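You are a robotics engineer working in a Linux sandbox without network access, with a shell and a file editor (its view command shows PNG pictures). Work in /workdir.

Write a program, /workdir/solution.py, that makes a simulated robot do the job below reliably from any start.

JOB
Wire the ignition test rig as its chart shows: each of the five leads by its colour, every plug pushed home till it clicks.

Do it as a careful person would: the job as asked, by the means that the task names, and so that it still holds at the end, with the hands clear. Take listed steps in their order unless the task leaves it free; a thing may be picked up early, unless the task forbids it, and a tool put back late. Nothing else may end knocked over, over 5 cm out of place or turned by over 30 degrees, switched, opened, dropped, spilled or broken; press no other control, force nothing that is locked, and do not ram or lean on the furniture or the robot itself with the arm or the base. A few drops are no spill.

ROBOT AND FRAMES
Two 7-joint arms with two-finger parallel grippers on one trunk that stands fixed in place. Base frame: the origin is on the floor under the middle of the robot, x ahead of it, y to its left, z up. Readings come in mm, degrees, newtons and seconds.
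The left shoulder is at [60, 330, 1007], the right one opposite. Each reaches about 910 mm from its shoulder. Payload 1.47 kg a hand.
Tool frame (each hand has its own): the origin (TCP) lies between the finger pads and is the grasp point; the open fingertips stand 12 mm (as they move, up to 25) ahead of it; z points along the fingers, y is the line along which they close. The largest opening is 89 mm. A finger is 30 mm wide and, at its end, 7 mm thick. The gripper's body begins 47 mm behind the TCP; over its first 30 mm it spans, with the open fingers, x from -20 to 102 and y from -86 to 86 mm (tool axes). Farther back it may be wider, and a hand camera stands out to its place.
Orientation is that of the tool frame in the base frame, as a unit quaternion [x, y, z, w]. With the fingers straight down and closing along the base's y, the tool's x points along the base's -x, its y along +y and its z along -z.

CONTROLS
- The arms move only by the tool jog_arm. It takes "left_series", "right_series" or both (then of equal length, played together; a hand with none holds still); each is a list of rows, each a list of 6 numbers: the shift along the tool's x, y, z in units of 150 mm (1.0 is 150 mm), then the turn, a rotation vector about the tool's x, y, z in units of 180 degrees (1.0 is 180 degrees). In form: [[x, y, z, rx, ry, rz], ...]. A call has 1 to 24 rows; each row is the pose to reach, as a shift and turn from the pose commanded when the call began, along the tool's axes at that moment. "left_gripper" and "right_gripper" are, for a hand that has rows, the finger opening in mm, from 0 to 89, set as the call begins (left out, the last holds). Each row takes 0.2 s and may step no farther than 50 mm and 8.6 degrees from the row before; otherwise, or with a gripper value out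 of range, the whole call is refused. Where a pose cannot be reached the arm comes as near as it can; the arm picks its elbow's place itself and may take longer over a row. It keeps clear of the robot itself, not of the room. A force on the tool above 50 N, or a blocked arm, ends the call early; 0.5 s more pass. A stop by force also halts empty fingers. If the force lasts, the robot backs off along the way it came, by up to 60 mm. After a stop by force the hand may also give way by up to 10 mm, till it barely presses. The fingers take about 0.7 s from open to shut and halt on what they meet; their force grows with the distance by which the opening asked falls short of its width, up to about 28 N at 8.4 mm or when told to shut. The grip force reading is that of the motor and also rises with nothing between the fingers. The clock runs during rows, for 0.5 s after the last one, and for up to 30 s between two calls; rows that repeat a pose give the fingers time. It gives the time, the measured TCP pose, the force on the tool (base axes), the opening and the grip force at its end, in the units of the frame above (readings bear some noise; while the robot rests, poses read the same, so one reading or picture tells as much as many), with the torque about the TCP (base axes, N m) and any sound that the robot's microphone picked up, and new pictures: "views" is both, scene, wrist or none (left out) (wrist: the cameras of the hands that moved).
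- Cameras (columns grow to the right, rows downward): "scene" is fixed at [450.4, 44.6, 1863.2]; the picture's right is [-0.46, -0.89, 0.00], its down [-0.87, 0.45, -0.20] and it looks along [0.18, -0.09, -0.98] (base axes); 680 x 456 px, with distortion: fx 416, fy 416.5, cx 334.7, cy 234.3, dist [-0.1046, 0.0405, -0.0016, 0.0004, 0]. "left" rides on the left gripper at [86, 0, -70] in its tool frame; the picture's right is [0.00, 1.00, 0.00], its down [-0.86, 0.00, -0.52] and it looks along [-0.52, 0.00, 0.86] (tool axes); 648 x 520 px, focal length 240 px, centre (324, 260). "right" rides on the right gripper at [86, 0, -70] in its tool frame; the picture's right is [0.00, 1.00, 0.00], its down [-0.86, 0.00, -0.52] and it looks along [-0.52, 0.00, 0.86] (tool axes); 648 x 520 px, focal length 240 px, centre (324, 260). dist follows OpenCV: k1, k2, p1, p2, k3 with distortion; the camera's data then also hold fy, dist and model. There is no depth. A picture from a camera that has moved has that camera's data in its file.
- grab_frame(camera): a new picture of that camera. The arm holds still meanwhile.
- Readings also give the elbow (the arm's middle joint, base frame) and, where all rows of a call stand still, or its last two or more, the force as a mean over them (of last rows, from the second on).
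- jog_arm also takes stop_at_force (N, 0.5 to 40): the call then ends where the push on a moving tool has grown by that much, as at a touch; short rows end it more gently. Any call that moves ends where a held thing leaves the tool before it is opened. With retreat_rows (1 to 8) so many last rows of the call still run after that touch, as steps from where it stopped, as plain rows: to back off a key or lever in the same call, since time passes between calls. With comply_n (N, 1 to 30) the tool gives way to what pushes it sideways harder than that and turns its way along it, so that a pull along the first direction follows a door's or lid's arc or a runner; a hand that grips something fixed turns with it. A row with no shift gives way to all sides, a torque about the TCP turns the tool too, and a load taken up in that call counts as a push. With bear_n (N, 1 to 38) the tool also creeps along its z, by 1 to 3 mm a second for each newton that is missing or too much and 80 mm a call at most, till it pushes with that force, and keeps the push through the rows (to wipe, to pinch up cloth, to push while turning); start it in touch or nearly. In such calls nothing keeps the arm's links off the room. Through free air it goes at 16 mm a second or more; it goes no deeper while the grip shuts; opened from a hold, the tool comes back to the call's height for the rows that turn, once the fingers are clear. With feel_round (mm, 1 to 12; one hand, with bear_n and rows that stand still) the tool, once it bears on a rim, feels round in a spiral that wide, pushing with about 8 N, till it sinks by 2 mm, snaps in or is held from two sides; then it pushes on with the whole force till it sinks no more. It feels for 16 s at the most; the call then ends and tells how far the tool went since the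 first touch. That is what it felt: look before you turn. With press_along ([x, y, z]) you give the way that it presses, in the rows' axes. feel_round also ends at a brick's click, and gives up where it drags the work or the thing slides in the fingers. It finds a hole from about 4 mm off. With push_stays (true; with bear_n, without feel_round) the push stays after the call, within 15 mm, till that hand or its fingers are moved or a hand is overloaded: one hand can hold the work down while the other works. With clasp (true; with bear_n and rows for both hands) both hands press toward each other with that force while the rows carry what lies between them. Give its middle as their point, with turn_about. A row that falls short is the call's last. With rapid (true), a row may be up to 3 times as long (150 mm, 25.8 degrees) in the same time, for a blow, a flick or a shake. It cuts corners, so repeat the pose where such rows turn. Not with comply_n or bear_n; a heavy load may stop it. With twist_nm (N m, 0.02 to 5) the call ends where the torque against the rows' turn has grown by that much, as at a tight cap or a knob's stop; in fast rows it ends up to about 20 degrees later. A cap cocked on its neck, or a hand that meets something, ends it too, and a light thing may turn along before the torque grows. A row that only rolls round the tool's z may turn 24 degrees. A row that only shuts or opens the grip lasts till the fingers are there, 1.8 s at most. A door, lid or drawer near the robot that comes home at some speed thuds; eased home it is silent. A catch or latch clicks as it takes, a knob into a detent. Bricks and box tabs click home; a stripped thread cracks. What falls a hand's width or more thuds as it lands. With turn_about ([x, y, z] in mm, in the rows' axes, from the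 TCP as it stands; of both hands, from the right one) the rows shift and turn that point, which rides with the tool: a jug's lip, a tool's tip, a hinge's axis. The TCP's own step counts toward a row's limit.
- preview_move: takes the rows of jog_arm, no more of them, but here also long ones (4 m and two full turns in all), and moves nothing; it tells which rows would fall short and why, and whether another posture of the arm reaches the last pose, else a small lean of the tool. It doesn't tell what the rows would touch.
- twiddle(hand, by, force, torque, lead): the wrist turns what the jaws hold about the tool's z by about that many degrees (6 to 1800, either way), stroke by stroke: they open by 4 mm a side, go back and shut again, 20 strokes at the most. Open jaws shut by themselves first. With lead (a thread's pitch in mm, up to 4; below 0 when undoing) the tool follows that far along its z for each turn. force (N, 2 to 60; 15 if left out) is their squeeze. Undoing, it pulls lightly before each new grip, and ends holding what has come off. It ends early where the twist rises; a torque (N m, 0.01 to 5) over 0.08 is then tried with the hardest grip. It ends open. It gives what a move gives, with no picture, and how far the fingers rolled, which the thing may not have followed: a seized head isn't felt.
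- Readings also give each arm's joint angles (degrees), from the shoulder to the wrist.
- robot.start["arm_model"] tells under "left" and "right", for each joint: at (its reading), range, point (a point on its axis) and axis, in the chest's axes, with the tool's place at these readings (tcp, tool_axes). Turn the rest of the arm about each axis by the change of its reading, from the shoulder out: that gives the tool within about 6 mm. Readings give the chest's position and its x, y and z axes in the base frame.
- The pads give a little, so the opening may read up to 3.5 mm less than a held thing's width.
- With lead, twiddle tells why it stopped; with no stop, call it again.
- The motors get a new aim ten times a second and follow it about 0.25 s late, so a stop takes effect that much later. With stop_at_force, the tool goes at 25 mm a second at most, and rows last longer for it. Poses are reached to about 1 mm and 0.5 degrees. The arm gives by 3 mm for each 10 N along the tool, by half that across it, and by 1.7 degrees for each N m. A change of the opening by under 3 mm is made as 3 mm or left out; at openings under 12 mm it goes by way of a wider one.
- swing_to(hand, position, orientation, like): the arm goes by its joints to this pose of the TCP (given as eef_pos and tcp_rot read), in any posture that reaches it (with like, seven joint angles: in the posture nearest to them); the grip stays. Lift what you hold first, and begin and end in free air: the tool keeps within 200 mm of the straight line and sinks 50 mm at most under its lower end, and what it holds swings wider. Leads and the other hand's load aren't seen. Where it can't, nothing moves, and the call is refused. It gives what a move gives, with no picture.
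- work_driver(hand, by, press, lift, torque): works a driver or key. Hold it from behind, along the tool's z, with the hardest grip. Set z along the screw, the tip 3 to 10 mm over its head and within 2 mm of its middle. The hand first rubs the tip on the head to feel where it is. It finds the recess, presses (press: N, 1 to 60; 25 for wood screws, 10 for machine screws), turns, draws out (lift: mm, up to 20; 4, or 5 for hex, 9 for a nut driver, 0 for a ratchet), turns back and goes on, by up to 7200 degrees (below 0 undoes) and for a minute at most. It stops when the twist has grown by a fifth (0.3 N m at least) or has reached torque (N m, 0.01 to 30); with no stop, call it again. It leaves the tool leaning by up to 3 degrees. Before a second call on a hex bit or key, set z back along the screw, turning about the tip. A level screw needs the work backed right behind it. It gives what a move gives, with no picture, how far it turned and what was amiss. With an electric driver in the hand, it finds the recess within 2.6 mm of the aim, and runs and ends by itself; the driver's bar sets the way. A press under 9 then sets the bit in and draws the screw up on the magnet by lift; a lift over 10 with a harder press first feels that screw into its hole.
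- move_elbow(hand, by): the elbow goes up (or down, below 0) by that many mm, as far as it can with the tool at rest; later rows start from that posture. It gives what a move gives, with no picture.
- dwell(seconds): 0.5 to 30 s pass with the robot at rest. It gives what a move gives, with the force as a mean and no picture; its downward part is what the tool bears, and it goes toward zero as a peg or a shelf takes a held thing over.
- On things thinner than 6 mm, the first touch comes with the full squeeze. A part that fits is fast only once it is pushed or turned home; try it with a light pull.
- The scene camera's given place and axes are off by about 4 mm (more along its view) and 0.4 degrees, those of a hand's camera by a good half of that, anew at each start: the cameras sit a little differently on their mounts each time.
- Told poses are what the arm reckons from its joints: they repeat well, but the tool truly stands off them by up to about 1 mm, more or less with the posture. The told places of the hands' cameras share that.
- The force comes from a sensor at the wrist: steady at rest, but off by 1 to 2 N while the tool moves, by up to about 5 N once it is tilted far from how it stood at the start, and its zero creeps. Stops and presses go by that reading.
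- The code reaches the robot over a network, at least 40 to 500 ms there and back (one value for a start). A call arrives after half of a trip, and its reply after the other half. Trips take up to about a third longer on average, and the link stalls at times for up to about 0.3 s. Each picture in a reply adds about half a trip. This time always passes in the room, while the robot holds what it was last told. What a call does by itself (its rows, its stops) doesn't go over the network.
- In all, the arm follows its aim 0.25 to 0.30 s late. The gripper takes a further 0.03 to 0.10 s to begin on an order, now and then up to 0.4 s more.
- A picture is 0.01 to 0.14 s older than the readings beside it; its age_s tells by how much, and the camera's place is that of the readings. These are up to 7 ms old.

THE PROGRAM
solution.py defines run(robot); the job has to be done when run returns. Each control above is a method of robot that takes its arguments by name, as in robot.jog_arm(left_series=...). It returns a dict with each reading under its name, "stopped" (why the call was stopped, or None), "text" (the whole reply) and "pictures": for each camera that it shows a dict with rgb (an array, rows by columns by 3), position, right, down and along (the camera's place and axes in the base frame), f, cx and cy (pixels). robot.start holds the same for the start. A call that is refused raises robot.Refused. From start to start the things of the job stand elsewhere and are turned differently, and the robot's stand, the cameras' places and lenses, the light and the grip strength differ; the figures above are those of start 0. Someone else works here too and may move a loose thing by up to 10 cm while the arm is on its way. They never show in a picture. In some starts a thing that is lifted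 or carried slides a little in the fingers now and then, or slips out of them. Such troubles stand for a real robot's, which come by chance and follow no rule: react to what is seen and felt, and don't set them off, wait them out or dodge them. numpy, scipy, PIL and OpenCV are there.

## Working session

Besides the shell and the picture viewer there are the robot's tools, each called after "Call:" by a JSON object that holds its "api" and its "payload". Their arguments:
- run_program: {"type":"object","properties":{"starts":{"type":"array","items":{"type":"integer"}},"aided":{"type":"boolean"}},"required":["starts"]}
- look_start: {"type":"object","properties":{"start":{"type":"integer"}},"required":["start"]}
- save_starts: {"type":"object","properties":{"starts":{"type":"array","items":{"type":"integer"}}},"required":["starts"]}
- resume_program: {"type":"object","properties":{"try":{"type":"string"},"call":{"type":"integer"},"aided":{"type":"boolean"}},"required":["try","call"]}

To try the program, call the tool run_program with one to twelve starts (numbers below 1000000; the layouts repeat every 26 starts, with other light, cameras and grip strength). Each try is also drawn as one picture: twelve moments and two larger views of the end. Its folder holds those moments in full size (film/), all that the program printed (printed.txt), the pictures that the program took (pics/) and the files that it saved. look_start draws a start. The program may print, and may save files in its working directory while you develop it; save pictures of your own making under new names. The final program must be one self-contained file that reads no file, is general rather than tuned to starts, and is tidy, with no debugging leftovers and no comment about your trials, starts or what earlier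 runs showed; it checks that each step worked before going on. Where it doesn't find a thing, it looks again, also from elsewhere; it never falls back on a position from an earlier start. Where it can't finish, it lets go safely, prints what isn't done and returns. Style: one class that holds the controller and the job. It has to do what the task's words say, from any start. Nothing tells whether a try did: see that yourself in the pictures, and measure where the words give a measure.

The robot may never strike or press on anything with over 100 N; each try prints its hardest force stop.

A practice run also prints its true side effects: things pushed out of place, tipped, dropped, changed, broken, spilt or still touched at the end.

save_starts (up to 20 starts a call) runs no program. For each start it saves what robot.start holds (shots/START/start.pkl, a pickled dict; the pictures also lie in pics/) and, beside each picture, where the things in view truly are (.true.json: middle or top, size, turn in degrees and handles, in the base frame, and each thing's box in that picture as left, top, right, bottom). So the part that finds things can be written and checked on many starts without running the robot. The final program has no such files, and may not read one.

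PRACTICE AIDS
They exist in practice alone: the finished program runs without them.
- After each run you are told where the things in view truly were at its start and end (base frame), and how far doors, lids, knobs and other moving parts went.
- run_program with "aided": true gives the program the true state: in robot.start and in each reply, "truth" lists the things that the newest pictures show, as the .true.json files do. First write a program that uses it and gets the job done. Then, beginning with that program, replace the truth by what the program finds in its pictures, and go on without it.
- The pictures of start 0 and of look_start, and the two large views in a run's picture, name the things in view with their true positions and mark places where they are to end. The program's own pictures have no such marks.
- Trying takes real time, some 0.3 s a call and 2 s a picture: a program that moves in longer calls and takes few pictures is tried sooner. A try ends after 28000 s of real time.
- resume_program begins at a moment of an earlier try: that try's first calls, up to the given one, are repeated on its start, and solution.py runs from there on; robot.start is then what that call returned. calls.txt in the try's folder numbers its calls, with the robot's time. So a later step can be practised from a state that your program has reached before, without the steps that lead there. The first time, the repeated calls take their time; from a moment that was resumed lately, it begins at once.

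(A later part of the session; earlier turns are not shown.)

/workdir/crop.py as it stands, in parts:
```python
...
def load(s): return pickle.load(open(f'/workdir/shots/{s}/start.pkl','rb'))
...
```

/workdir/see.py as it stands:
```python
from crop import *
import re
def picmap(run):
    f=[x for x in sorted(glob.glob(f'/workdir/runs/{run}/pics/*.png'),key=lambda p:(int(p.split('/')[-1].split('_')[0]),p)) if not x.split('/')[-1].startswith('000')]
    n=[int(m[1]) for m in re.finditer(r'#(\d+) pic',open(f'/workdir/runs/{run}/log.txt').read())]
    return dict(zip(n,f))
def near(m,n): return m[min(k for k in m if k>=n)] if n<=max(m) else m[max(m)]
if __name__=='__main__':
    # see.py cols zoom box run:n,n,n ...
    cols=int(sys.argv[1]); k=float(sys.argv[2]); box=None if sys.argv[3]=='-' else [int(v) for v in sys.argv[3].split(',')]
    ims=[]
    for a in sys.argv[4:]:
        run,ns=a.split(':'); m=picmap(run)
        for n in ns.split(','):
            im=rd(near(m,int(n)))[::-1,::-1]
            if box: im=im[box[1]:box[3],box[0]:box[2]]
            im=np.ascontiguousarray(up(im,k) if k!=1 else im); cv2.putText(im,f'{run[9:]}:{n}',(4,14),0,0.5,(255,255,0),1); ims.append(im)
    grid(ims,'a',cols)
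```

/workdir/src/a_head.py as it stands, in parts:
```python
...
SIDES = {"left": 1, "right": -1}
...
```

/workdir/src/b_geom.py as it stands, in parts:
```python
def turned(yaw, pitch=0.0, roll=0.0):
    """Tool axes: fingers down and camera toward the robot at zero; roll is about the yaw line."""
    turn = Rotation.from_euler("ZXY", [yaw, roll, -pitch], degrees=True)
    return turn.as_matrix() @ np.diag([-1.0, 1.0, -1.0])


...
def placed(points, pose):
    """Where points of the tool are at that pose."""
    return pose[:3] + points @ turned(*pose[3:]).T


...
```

```bash
cd /workdir && head -c 1500 runs/010_start3/calls.txt; echo; cat $(ls runs/010_start3/pics/*.json | sed -n 20p); echo; sed -n 1,8p runs/010_start3/log.txt | cut -c1-250; grep -A3 '< calibrate' runs/010_start3/log.txt | cut -c1-400; grep -n "grab_frame" -r runs/00[4-9]*/solution.py | head -5; ls runs/005_start0
```

```text
1 4.0 s swing_to
2 8.0 s swing_to
3 10.2 s jog_arm
4 10.4 s grab_frame
5 11.0 s grab_frame
6 13.0 s jog_arm
7 13.2 s grab_frame
8 13.7 s grab_frame
9 15.6 s jog_arm
10 15.9 s grab_frame
11 16.3 s grab_frame
12 19.3 s jog_arm
13 19.6 s grab_frame
14 20.0 s grab_frame
15 22.6 s jog_arm
16 22.9 s grab_frame
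17 23.3 s grab_frame
18 26.7 s jog_arm
19 26.9 s grab_frame
20 27.3 s grab_frame
21 32.3 s jog_arm
22 32.6 s grab_frame
23 33.0 s grab_frame
24 37.1 s jog_arm
25 37.4 s grab_frame
26 37.8 s grab_frame
27 38.5 s grab_frame
28 38.9 s grab_frame
29 43.8 s jog_arm
30 44.0 s grab_frame
31 45.9 s jog_arm
32 48.8 s jog_arm
33 50.3 s jog_arm
34 51.9 s jog_arm
35 63.5 s jog_arm
36 65.0 s jog_arm
37 66.4 s jog_arm
38 66.7 s grab_frame
39 70.7 s jog_arm
40 73.7 s jog_arm
41 75.7 s jog_arm
42 77.4 s jog_arm
43 79.8 s jog_arm
44 80.1 s grab_frame
45 80.6 s grab_frame
46 85.5 s jog_arm
47 85.8 s grab_frame
48 87.6 s jog_arm
49 90.8 s jog_arm
50 92.2 s jog_arm
51 93.8 s jog_arm
52 114.2 s jog_arm
53 122.2 s jog_arm
54 123.8 s jog_arm
55 125.2 s jog_arm
56 125.5 s grab_frame
57 129.3 s jog_arm
58 132.3 s jog_arm
59 134.4 s jog_arm
60 136.0 s jog_arm
61 138.8 s jog_arm
62 139.2 s grab_frame
63 139.6 s grab_frame
64 143.5 s jog_arm
65 143.8 s grab_frame
66 145.6 s jog_arm
67 148.4 s jog_arm
68 149.9 s jog_arm
69 151.5 s jog_arm
70 166.1 s jog_arm
71 167.7 s jog_arm
72 169.1 s jog_arm
73 169.4 s grab_frame
74 173.4 s jog_arm
75 176.4 s jog_arm
76 178.5 s jog_arm
77 180.1 s jog_arm
78 182.5 s jo
{"position": [386.3, 194.6, 1051.5], "right": [-0.0949, 0.9955, -0.0006], "down": [0.8527, 0.0816, 0.516], "along": [0.5138, 0.0485, -0.8566], "f": 239.6, "cx": 324.0, "cy": 260.0, "age_s": 0.036}
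#1 t4 l [ 439.6  259.8 1030.5    0.1    0.1   -0.1] F[-0.3, 0.1, 0.0] o88.9 hand=left 
#2 t8 r [ 439.8 -260.5 1030.1   -0.2   -0.1    0.1] F[0.0, 0.2, 0.2] o88.9 hand=right 
> find_rig []
  #3 t10 l [479.8 170.5 929.8   0.1  25.1  -0.1] F[-0.4, 0.5, 0.3] o88.9 | r [ 479.3 -169.3  930.2    0.1   25.    -0.1] F[0.1, 0.1, 0.0] o88.9 gripper=89.0 gripper=89.0 
  #4 pic left
  #5 pic right
< find_rig True
> calibrate []
< calibrate True (array([ 0.9, -1. , -2. ,  0.3, -0.3, -0.4,  0.4, -0.6,  0.7,  1. ,  0.4, -0.1,  0.1,  0.3,  0.4, -0.4, -0.3, -0.2,  1.9, -0.1,  0. ,  0.2]), [8, 9, 5, 5, 5, 5, 2, 2, 4, 5], np.float64(0.07736532603601975)) {'left': array([623.7,  12.9, 740.6]), 'right': array([624.3,  13.8, 739.8])} 0.12069484263371894
> read_chart []
  #21 t32 l [-79.  129.2 359.7  -0.1  54.9   0.1] F[-0.4, 0.8, 0.0] o88.9 | r [ -79.4 -129.5  359.9   -0.2   55.    -0.2] F[0.1, 0.0, -0.2] o88.9  
  #22 pic left
runs/004_start0/solution.py:52:        r=s.r.grab_frame(camera=c); s.keep(r); return r
runs/005_start0/solution.py:52:        r=s.r.grab_frame(camera=c); s.keep(r); return r
runs/006_start0/solution.py:52:        r=s.r.grab_frame(camera=c); s.keep(r); return r
runs/007_start0/solution.py:52:        r=s.r.grab_frame(camera=c); s.keep(r); return r
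runs/008_start1/solution.py:52:        r=s.r.grab_frame(camera=c); s.keep(r); return r
calls.txt
film
film.png
log.pkl
pics
printed.txt
solution.py
```

```bash
cd /workdir && cat > mt2.py <<'E'
from crop import *
from scipy.spatial.transform import Rotation
L=pickle.load(open('runs/008_start1/log.pkl','rb'))
print(type(L),len(L))
k=0
for e in L[:14]:
    print({a:(b if not isinstance(b,(str,dict)) else (b[:60] if isinstance(b,str) else list(b))) for a,b in e.items() if a in('clock','left_eef_pos','left_tcp_rot','pictures','text')} if isinstance(e,dict) else type(e))
E
python3 mt2.py; sed -n 30,56p runs/008_start1/solution.py
```

```text
            a=dict(kw)
            for h in rows:
                p0,R0=s.cmd[h]
                a[h+'_series']=[list(R0.T@(p-p0)/150)+list(Rot.from_matrix(R0.T@R).as_rotvec()/np.pi) for p,R in rows[h][i:i+20]]
                a[h+'_series']=[[float(v) for v in r] for r in a[h+'_series']]
                if grip is not None: a[h+'_gripper']=float(grip)
            if views and i+20>=n: a['views']=views
            s.last=s.r.jog_arm(**a)
            for h in rows: s.cmd[h]=rows[h][i:i+20][-1]
            if s.last['stopped'] or any(k in kw for k in('bear_n','comply_n')):
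                for h in rows: s.cmd[h]=s.pose(h)
                break
        if not quiet:
            for h in rows:
                p,R=s.pose(h)
                print(f"t={s.last['clock']} {h} p={p} err={np.round(p-rows[h][-1][0],1)} rerr={np.round(np.degrees(Rot.from_matrix(R@rows[h][-1][1].T).as_rotvec()),1)} F={s.last[h+'_wrist_force']} T={s.last[h+'_torque']} open={s.last[h+'_opening']} g={s.last[h+'_grip_force']} q={s.last[h+'_joint angles']} stop={s.last['stopped']}")
        s.keep(s.last)
        return s.last
    def keep(s,r):
        if r.get('pictures'):
            s.log.append(r)
    def grab(s,c):
        r=s.r.grab_frame(camera=c); s.keep(r); return r
    def dump(s):
        pickle.dump(s.log,open('log.pkl','wb'))

TAB={(433, 163, 1068): (0, 725, -35.5, {'black': [(546.0, 359.0, 92), (568.0, -189.0, -88)], 'blue': [(689.0, 170.0, 88), (667.0, -326.0, -92)], 'red': [(611.0, 359.0, 90), (611.0, -92.0, -90)], 'green': [(709.0, -34.0, 61), (610.0, -467.0, -95)], 'yellow': [(641.0, 195.0, 81), (669.0, -190.0, -83)]}), (340, 194, 1138): (1, 725, 60.5, {'black': [(606.0, 301.0, 78), (496.0, -235.0, -104)], 'blue': [(613.0, 206.0, 83), (540.0, -283.0, -97)], 'red': [(622.0, 425.0, 88), (585.0, -23.0, -99)], 'green': [(616.0, 124.0, 88), (598.0, -331.0, -92)], 'yellow': [(654.0, 295.0, 95), (693.0, -92.0, -85)]}), (426, 181, 1043): (2, 625, -38.5, {'black': [(401.0, 404.0, 90), (398.0, -145.0, -90)], 'blue': [(555.0, 154.0, 63), (432.0, -325.0, -99)], 'red': [(530.0, 402.0, 85), (500.0, -49.0, -92)], 'green': [(566.0, 65.0, 64), (517.0, -382.0, -90)], 'yellow': [(575.0, 182.0, 88), (563.0, -207.0, -92)]}), (416, 204, 1052): (3, 625, 12.5, {'black': [(433.0, 339.0, 88), (407.0, -209.0, -92)], 'blue': [(444.0, 148.0, 90), (486.0, -347.0, -85)], 'red': [(438.0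, 453.0, 99), (504.0, 7.0, -83)], 'green': [(539.0, 139.0, 95), (568.0, -315.0, -88)], 'yellow': [(571.0, 378.0, 90), (571.0, -11.0, -90)]}), (363, 145, 1111): (4, 675, 9.5, {'black': [(472.0, 342.0, 97), (537.0, -203.0, -83)], 'blue': [(575.0, 191.0, 88), (549.0, -305.0, -92)], 'red': [(489.0, 447.0, 99), (453.0, 23.0, -133)], 'green': [(563.0, 110.0, 85), (504.0, -335.0, -79)], 'yellow': [(640.0, 354.0, 85), (605.0, -34.0, -95)]}), (374, 115, 1128): (5, 625, -88.0, {'black': [(433.0, 309.0, 88), (424.0, -240.0, -92)], 'blue': [(386.0, 147.0, 92), (402.0, -349.0, -88)], 'red': [(505.0, 165.0, 83), (549.0, -278.0, -88)], 'green': [(526.0, 77.0, 102), (589.0, -373.0, -81)], 'yellow': [(576.0, 187.0, 79), (491.0, -193.0, -95)]}), (365, 143, 1135): (6, 675, 15.5, {'black': [(467.0, 334.0, 72), (527.0, -177.0, -99)], 'blue': [(507.0, 199.0, 92), (435.0, -281.0, -97)], 'red': [(553.0, 352.0, 90), (551.0, -99.0, -90)], 'green': [(638.0, 104.0, 90), (581.0, -341.0, -97)], 'yellow': [(584.0, 260.0, 97), (641.0, -120.0, -90)]}), (366, 140, 1082): (7, 675, -37.0, {'black': [(555.0, 178.0, 124), (616.0, -351.0, -85)], 'blue': [(501.0, 171.0, 83), (444.0, -323.0, -97)], 'red': [(612.0, 363.0, 81), (553.0, -83.0, -85)], 'green': [(551.0, 124.0, 83), (511.0, -329.0, -95)], 'yellow': [(596.0, 265.0, 97), (623.0, -123.0, -85)]}), (420, 192, 1071): (8, 675, 20.0, {'black': [(520.0, 280.0, 92), (545.0, -268.0, -88)], 'blue': [(518.0, 150.0, 81), (433.0, -338.0, -99)], 'red': [(488.0, 260.0, 88), (475.0, -187.0, -104)], 'green': [(516.0, 37.0, 92), (620.0, -406.0, -77)], 'yellow': [(552.0, 372.0, 92), (570.0, -17.0, -88)]}), (439, 147, 1057): (9, 675, -37.0, {'black': [(565.0, 282.0, 85), (519.0, -265.0, -95)], 'blue': [(439.0, 177.0, 90), (475.0, -319.0, -85)], 'red': [(493.0, 324.0, 83),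 (439.0, -124.0, -97)], 'green': [(568.0, 120.0, 92), (590.0, -334.0, -85)], 'yellow': [(646.0, 346.0, 90), (646.0, -43.0, -90)]}), (556, 333, 1031): (10, 675, 65.0, {'black': [(574.0, 320.0, 88), (550.0, -228.0, -92)], 'blue': [(489.0, 133.0, 95), (519.0, -363.0, -88)], 'red': [(660.0, 469.0, 76), (548.0, 32.0, -106)], 'green': [(638.0, 124.0, 78), (580.0, -319.0, -88)], 'yellow': [(593.0, 334.0, 102), (623.0, -53.0, -90)]}), (383, 79, 1077): (11, 675, -91.0, {'black': [(500.0, 204.0, 97), (560.0, -341.0, -85)], 'blue': [(588.0, 73.0, 85), (523.0, -416.0, -97)], 'red': [(559.0, 206.0, 88), (489.0, -239.0, -106)], 'green': [(659.0, 46.0, 81), (647.0, -408.0, -90)], 'yellow': [(625.0, 246.0, 92), (658.0, -141.0, -85)]}), (434, 162, 1075): (12, 675, -38.5, {'black': [(435.0, 287.0, 95), (454.0, -259.0, -99)], 'blue': [(500.0, 156.0, 88), (472.0, -341.0, -97)], 'red': [(507.0, 326.0, 92), (520.0, -125.0, -88)], 'green': [(648.0, -3.0, 90), (643.0, -458.0, -92)], 'yellow': [(617.0, 263.0, 92), (631.0, -126.0, -88)]}), (341, 193, 1135): (13, 725, 15.5, {'black': [(613.0, 333.0, 63), (566.0, -201.0, -95)], 'blue': [(553.0, 116.0, 95), (681.0, -360.0, -77)], 'red': [(642.0, 412.0, 85), (569.0, -28.0, -88)], 'green': [(635.0, 117.0, 92), (588.0, -330.0, -88)], 'yellow': [(687.0, 351.0, 88), (663.0, -37.0, -95)]}), (405, 337, 1074): (14, 625, 114.5, {'black': [(444.0, 512.0, 95), (464.0, -19.0, -111)], 'blue': [(443.0, 360.0, 106), (482.0, -127.0, -90)], 'red': [(602.0, 543.0, 83), (545.0, 96.0, -97)], 'green': [(419.0, 202.0, 97), (466.0, -251.0, -85)], 'yellow': [(554.0, 406.0, 101), (590.0, 20.0, -90)]}), (388, 252, 1131): (15, 675, 111.5, {'black': [(472.0, 422.0, 90), (479.0, -127.0, -90)], 'blue': [(568.0, 256.0, 101), (538.0, -233.0, -95)], 'red': [(565.0, 463.0, 88), (557.0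, 13.0, -95)], 'green': [(651.0, 173.0, 59), (627.0, -266.0, -81)], 'yellow': [(648.0, 449.0, 85), (610.0, 61.0, -97)]}), (421, 190, 1068): (16, 725, -40.0, {'black': [(613.0, 248.0, 88), (593.0, -301.0, -92)], 'blue': [(538.0, 156.0, 88), (519.0, -340.0, -92)], 'red': [(535.0, 384.0, 97), (587.0, -63.0, -88)], 'green': [(603.0, 145.0, 97), (654.0, -307.0, -85)], 'yellow': [(645.0, 290.0, 95), (675.0, -98.0, -85)]}), (411, 214, 1093): (17, 675, 15.5, {'black': [(458.0, 262.0, 111), (453.0, -272.0, -85)], 'blue': [(432.0, 129.0, 99), (482.0, -361.0, -85)], 'red': [(655.0, 398.0, 78), (551.0, -40.0, -99)], 'green': [(563.0, 68.0, 85), (531.0, -386.0, -95)], 'yellow': [(565.0, 315.0, 88), (601.0, -67.0, -92)]}), (372, 121, 1077): (18, 675, -40.0, {'black': [(436.0, 281.0, 92), (439.0, -268.0, -90)], 'blue': [(503.0, 214.0, 106), (598.0, -267.0, -85)], 'red': [(546.0, 347.0, 95), (533.0, -100.0, -90)], 'green': [(651.0, 66.0, 74), (610.0, -386.0, -92)], 'yellow': [(642.0, 312.0, 88), (613.0, -75.0, -97)]}), (392, 247, 1115): (19, 725, 111.5, {'black': [(550.0, 383.0, 81), (484.0, -160.0, -99)], 'blue': [(548.0, 237.0, 83), (487.0, -254.0, -97)], 'red': [(592.0, 475.0, 77), (487.0, 37.0, -104)], 'green': [(617.0, 170.0, 92), (623.0, -285.0, -88)], 'yellow': [(661.0, 389.0, 76), (570.0, 11.0, -104)]}), (420, 195, 1089): (20, 625, -35.5, {'black': [(398.0, 255.0, 88), (390.0, -294.0, -92)], 'blue': [(435.0, 58.0, 85), (413.0, -438.0, -92)], 'red': [(413.0, 375.0, 102), (504.0, -66.0, -78)], 'green': [(519.0, 55.0, 90), (528.0, -400.0, -90)], 'yellow': [(590.0, 294.0, 85), (562.0, -94.0, -95)]}), (434, 162, 1065): (21, 675, -89.5, {'black': [(430.0, 261.0, 90), (437.0, -288.0, -90)], 'blue': [(567.0, 107.0, 85), (533.0, -389.0, -92)], 'red': [(499.0, 218.0, 92), (524.0, -232.0,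 -88)], 'green': [(644.0, 8.0, 88), (635.0, -447.0, -92)], 'yellow': [(635.0, 178.0, 85), (600.0, -209.0, -97)]}), (342, 614, 1081): (22, 725, 11.0, {'black': [(552.0, 337.0, 83), (684.0, -187.0, -81)], 'blue': [(638.0, 161.0, 106), (668.0, -320.0, -90)], 'red': [(622.0, 354.0, 85), (584.0, -95.0, -95)], 'green': [(683.0, 51.0, 85), (637.0, -399.0, -97)], 'yellow': [(642.0, 275.0, 90), (655.0, -112.0, -97)]}), (362, 147, 1095): (23, 675, 9.5, {'black': [(437.0, 232.0, 85), (544.0, -297.0, -88)], 'blue': [(485.0, 113.0, 92), (500.0, -384.0, -88)], 'red': [(512.0, 322.0, 97), (548.0, -119.0, -90)], 'green': [(586.0, 125.0, 95), (625.0, -329.0, -85)], 'yellow': [(579.0, 307.0, 95), (625.0, -79.0, -83)]}), (373, 118, 1083): (24, 675, -86.5, {'black': [(454.0, 187.0, 102), (557.0, -352.0, -81)], 'blue': [(469.0, -7.0, 92), (491.0, -503.0, -88)], 'red': [(616.0, 303.0, 81), (554.0, -143.0, -97)], 'green': [(541.0, -43.0, 104), (595.0, -494.0, -83)], 'yellow': [(557.0, 124.0, 99), (637.0, -257.0, -79)]}), (447, 304, 1053): (25, 675, 62.0, {'black': [(444.0, 325.0, 90), (452.0, -224.0, -88)], 'blue': [(483.0, 136.0, 92), (516.0, -359.0, -85)], 'red': [(546.0, 437.0, 88), (535.0, -14.0, -92)], 'green': [(586.0, 242.0, 95), (618.0, -212.0, -85)], 'yellow': [(600.0, 377.0, 95), (634.0, -10.0, -83)]}), (367, 136, 1104): (26, 725, -35.5, {'black': [(546.0, 359.0, 92), (568.0, -190.0, -88)], 'blue': [(689.0, 170.0, 88), (667.0, -327.0, -92)], 'red': [(611.0, 359.0, 90), (611.0, -92.0, -90)], 'green': [(709.0, -34.0, 61), (610.0, -467.0, -95)], 'yellow': [(641.0, 195.0, 83), (669.0, -190.0, -81)]}), (343, 188, 1118): (27, 725, 60.5, {'black': [(606.0, 301.0, 78), (496.0, -235.0, -104)], 'blue': [(613.0, 206.0, 83), (540.0, -283.0, -97)], 'red': [(622.0, 425.0, 88), (585.0, -23.0, -99)],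 'green': [(616.0, 124.0, 88), (598.0, -331.0, -92)], 'yellow': [(654.0, 295.0, 95), (693.0, -92.0, -85)]}), (443, 136, 1036): (28, 625, -38.5, {'black': [(401.0, 404.0, 90), (398.0, -145.0, -90)], 'blue': [(555.0, 154.0, 63), (432.0, -325.0, -99)], 'red': [(530.0, 402.0, 85), (500.0, -49.0, -92)], 'green': [(566.0, 65.0, 64), (517.0, -382.0, -90)], 'yellow': [(575.0, 182.0, 88), (563.0, -207.0, -92)]}), (426, 180, 1036): (29, 625, 12.5, {'black': [(433.0, 339.0, 88), (407.0, -209.0, -92)], 'blue': [(444.0, 148.0, 90), (486.0, -347.0, -85)], 'red': [(438.0, 453.0, 99), (504.0, 7.0, -83)], 'green': [(539.0, 139.0, 95), (568.0, -315.0, -88)], 'yellow': [(571.0, 378.0, 90), (571.0, -11.0, -90)]}), (401, 232, 1080): (30, 675, 9.5, {'black': [(472.0, 342.0, 97), (537.0, -203.0, -83)], 'blue': [(575.0, 191.0, 88), (549.0, -305.0, -92)], 'red': [(489.0, 447.0, 99), (453.0, 23.0, -133)], 'green': [(563.0, 110.0, 85), (504.0, -335.0, -79)], 'yellow': [(640.0, 354.0, 85), (605.0, -34.0, -95)]}), (379, 100, 1071): (31, 625, -88.0, {'black': [(433.0, 309.0, 88), (424.0, -240.0, -92)], 'blue': [(386.0, 147.0, 92), (402.0, -349.0, -88)], 'red': [(505.0, 165.0, 83), (549.0, -278.0, -88)], 'green': [(526.0, 77.0, 102), (589.0, -373.0, -81)], 'yellow': [(576.0, 187.0, 79), (491.0, -193.0, -95)]}), (463, 210, 1073): (32, 675, 15.5, {'black': [(467.0, 334.0, 72), (527.0, -177.0, -99)], 'blue': [(507.0, 199.0, 92), (435.0, -281.0, -97)], 'red': [(553.0, 352.0, 90), (551.0, -99.0, -90)], 'green': [(638.0, 104.0, 90), (581.0, -341.0, -97)], 'yellow': [(584.0, 260.0, 97), (641.0, -120.0, -90)]}), (377, 106, 1137): (33, 675, -37.0, {'black': [(555.0, 178.0, 125), (616.0, -351.0, -85)], 'blue': [(501.0, 171.0, 83), (444.0, -322.0, -97)], 'red': [(612.0, 363.0, 81), (553.0, -83.0, -85)], 'green':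 [(551.0, 124.0, 83), (511.0, -329.0, -95)], 'yellow': [(596.0, 265.0, 97), (623.0, -122.0, -85)]}), (397, 238, 1069): (34, 675, 20.0, {'black': [(520.0, 281.0, 92), (545.0, -268.0, -88)], 'blue': [(518.0, 151.0, 81), (433.0, -337.0, -102)], 'red': [(488.0, 260.0, 88), (475.0, -187.0, -103)], 'green': [(516.0, 37.0, 92), (620.0, -405.0, -78)], 'yellow': [(552.0, 372.0, 92), (570.0, -17.0, -88)]}), (440, 145, 1056): (35, 675, -37.0, {'black': [(565.0, 282.0, 85), (519.0, -265.0, -95)], 'blue': [(439.0, 177.0, 90), (475.0, -319.0, -85)], 'red': [(493.0, 323.0, 83), (439.0, -124.0, -97)], 'green': [(568.0, 120.0, 92), (589.0, -335.0, -88)], 'yellow': [(646.0, 345.0, 90), (646.0, -44.0, -90)]}), (328, 215, 1125): (36, 675, 65.0, {'black': [(574.0, 320.0, 88), (550.0, -229.0, -90)], 'blue': [(489.0, 133.0, 95), (519.0, -363.0, -88)], 'red': [(660.0, 469.0, 77), (548.0, 32.0, -106)], 'green': [(638.0, 124.0, 79), (580.0, -319.0, -88)], 'yellow': [(593.0, 334.0, 103), (623.0, -53.0, -90)]}), (450, 110, 1047): (37, 675, -91.0, {'black': [(500.0, 204.0, 97), (560.0, -341.0, -85)], 'blue': [(588.0, 73.0, 85), (523.0, -416.0, -97)], 'red': [(559.0, 206.0, 88), (489.0, -239.0, -106)], 'green': [(659.0, 46.0, 81), (647.0, -408.0, -90)], 'yellow': [(625.0, 246.0, 92), (658.0, -141.0, -85)]}), (371, 126, 1110): (38, 675, -38.5, {'black': [(435.0, 287.0, 95), (454.0, -259.0, -99)], 'blue': [(500.0, 156.0, 88), (472.0, -341.0, -97)], 'red': [(507.0, 326.0, 92), (520.0, -125.0, -88)], 'green': [(648.0, -3.0, 90), (643.0, -458.0, -92)], 'yellow': [(617.0, 263.0, 92), (631.0, -126.0, -88)]}), (429, 175, 1064): (39, 725, 15.5, {'black': [(613.0, 333.0, 63), (566.0, -201.0, -95)], 'blue': [(553.0, 116.0, 95), (681.0, -360.0, -77)], 'red': [(642.0, 412.0, 85), (569.0, -28.0, -88)], 'green': [(635.0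, 117.0, 92), (588.0, -330.0, -88)], 'yellow': [(687.0, 351.0, 88), (663.0, -37.0, -95)]})}Traceback (most recent call last):
  File "/workdir/mt2.py", line 3, in <module>
    L=pickle.load(open('runs/008_start1/log.pkl','rb'))
                  ~~~~^^^^^^^^^^^^^^^^^^^^^^^^^^^^^^^^
FileNotFoundError: [Errno 2] No such file or directory: 'runs/008_start1/log.pkl'
```

```bash
cd /workdir && cat > mt2.py <<'E'
from see import *
from scipy.spatial.transform import Rotation
L=pickle.load(open('runs/005_start0/log.pkl','rb'))
for e in L[:40]:
    if 'left_eef_pos' not in e or 'grab' in e.get('text','')[:50] : print(list(e), e['text'][:200]); break
else: print('all have readings', {len(e) for e in L})
exec(open('src/a_head.py').read()+open('src/b_geom.py').read(),globals())
for run in ('010_start3','010_start25'):
    m=picmap(run); txt=open(f'runs/{run}/log.txt').read(); cal=txt.split('< calibrate')[1].split('\n>')[0]
    org={h:np.array(re.search(h+r"': array\(\[(.*?)\]",cal)[1].split(','),float) for h in SIDES}; yaw=float(cal.split()[-1]); Rz=Rotation.from_euler('z',yaw,degrees=True).as_matrix()
    pose={}; D={h:[] for h in SIDES}
    for l in txt.split('< calibrate')[1].split('\n'):
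        for h,p in re.findall(r' ([lr]) \[(.*?)\] F',l): pose[h]=np.array(p.split(),float)
        k=re.search(r'#(\d+) pic (\w+)',l)
        if k:
            h=k[2]; p=json.load(open(m[int(k[1])][:-4]+'.json')); q=pose[h[0]]
            pos=(np.array(p['position'])-org[h])@Rz; ax=np.array([p[n] for n in('right','down','along')])@Rz
            A=np.array([[0,1,0],[-0.856,0,-0.517],[-0.517,0,0.856]])@turned(*q[3:]).T
            D[h].append([*(pos-placed(np.array([86,0,-70.5]),q)),*np.degrees(Rotation.from_matrix(ax.T@A).as_rotvec())])
    np.set_printoptions(precision=2)
    for h in D: print(run,h,len(D[h]),np.mean(D[h],0),np.std(D[h],0))
E
python3 mt2.py
```

```text
all have readings {24, 25, 23}
010_start3 left 49 [-0.88 -0.33  0.4   0.    0.08  0.08] [0.24 0.21 0.16 0.04 0.04 0.06]
010_start3 right 58 [ 0.46  0.01 -0.03 -0.02  0.09  0.08] [0.29 0.3  0.16 0.05 0.05 0.08]
010_start25 left 53 [-0.59 -0.82  0.31  0.13 -0.02 -0.09] [0.24 0.22 0.18 0.04 0.04 0.05]
010_start25 right 56 [ 0.42  0.29 -0.02  0.15 -0.02 -0.05] [0.26 0.26 0.18 0.04 0.04 0.05]
```

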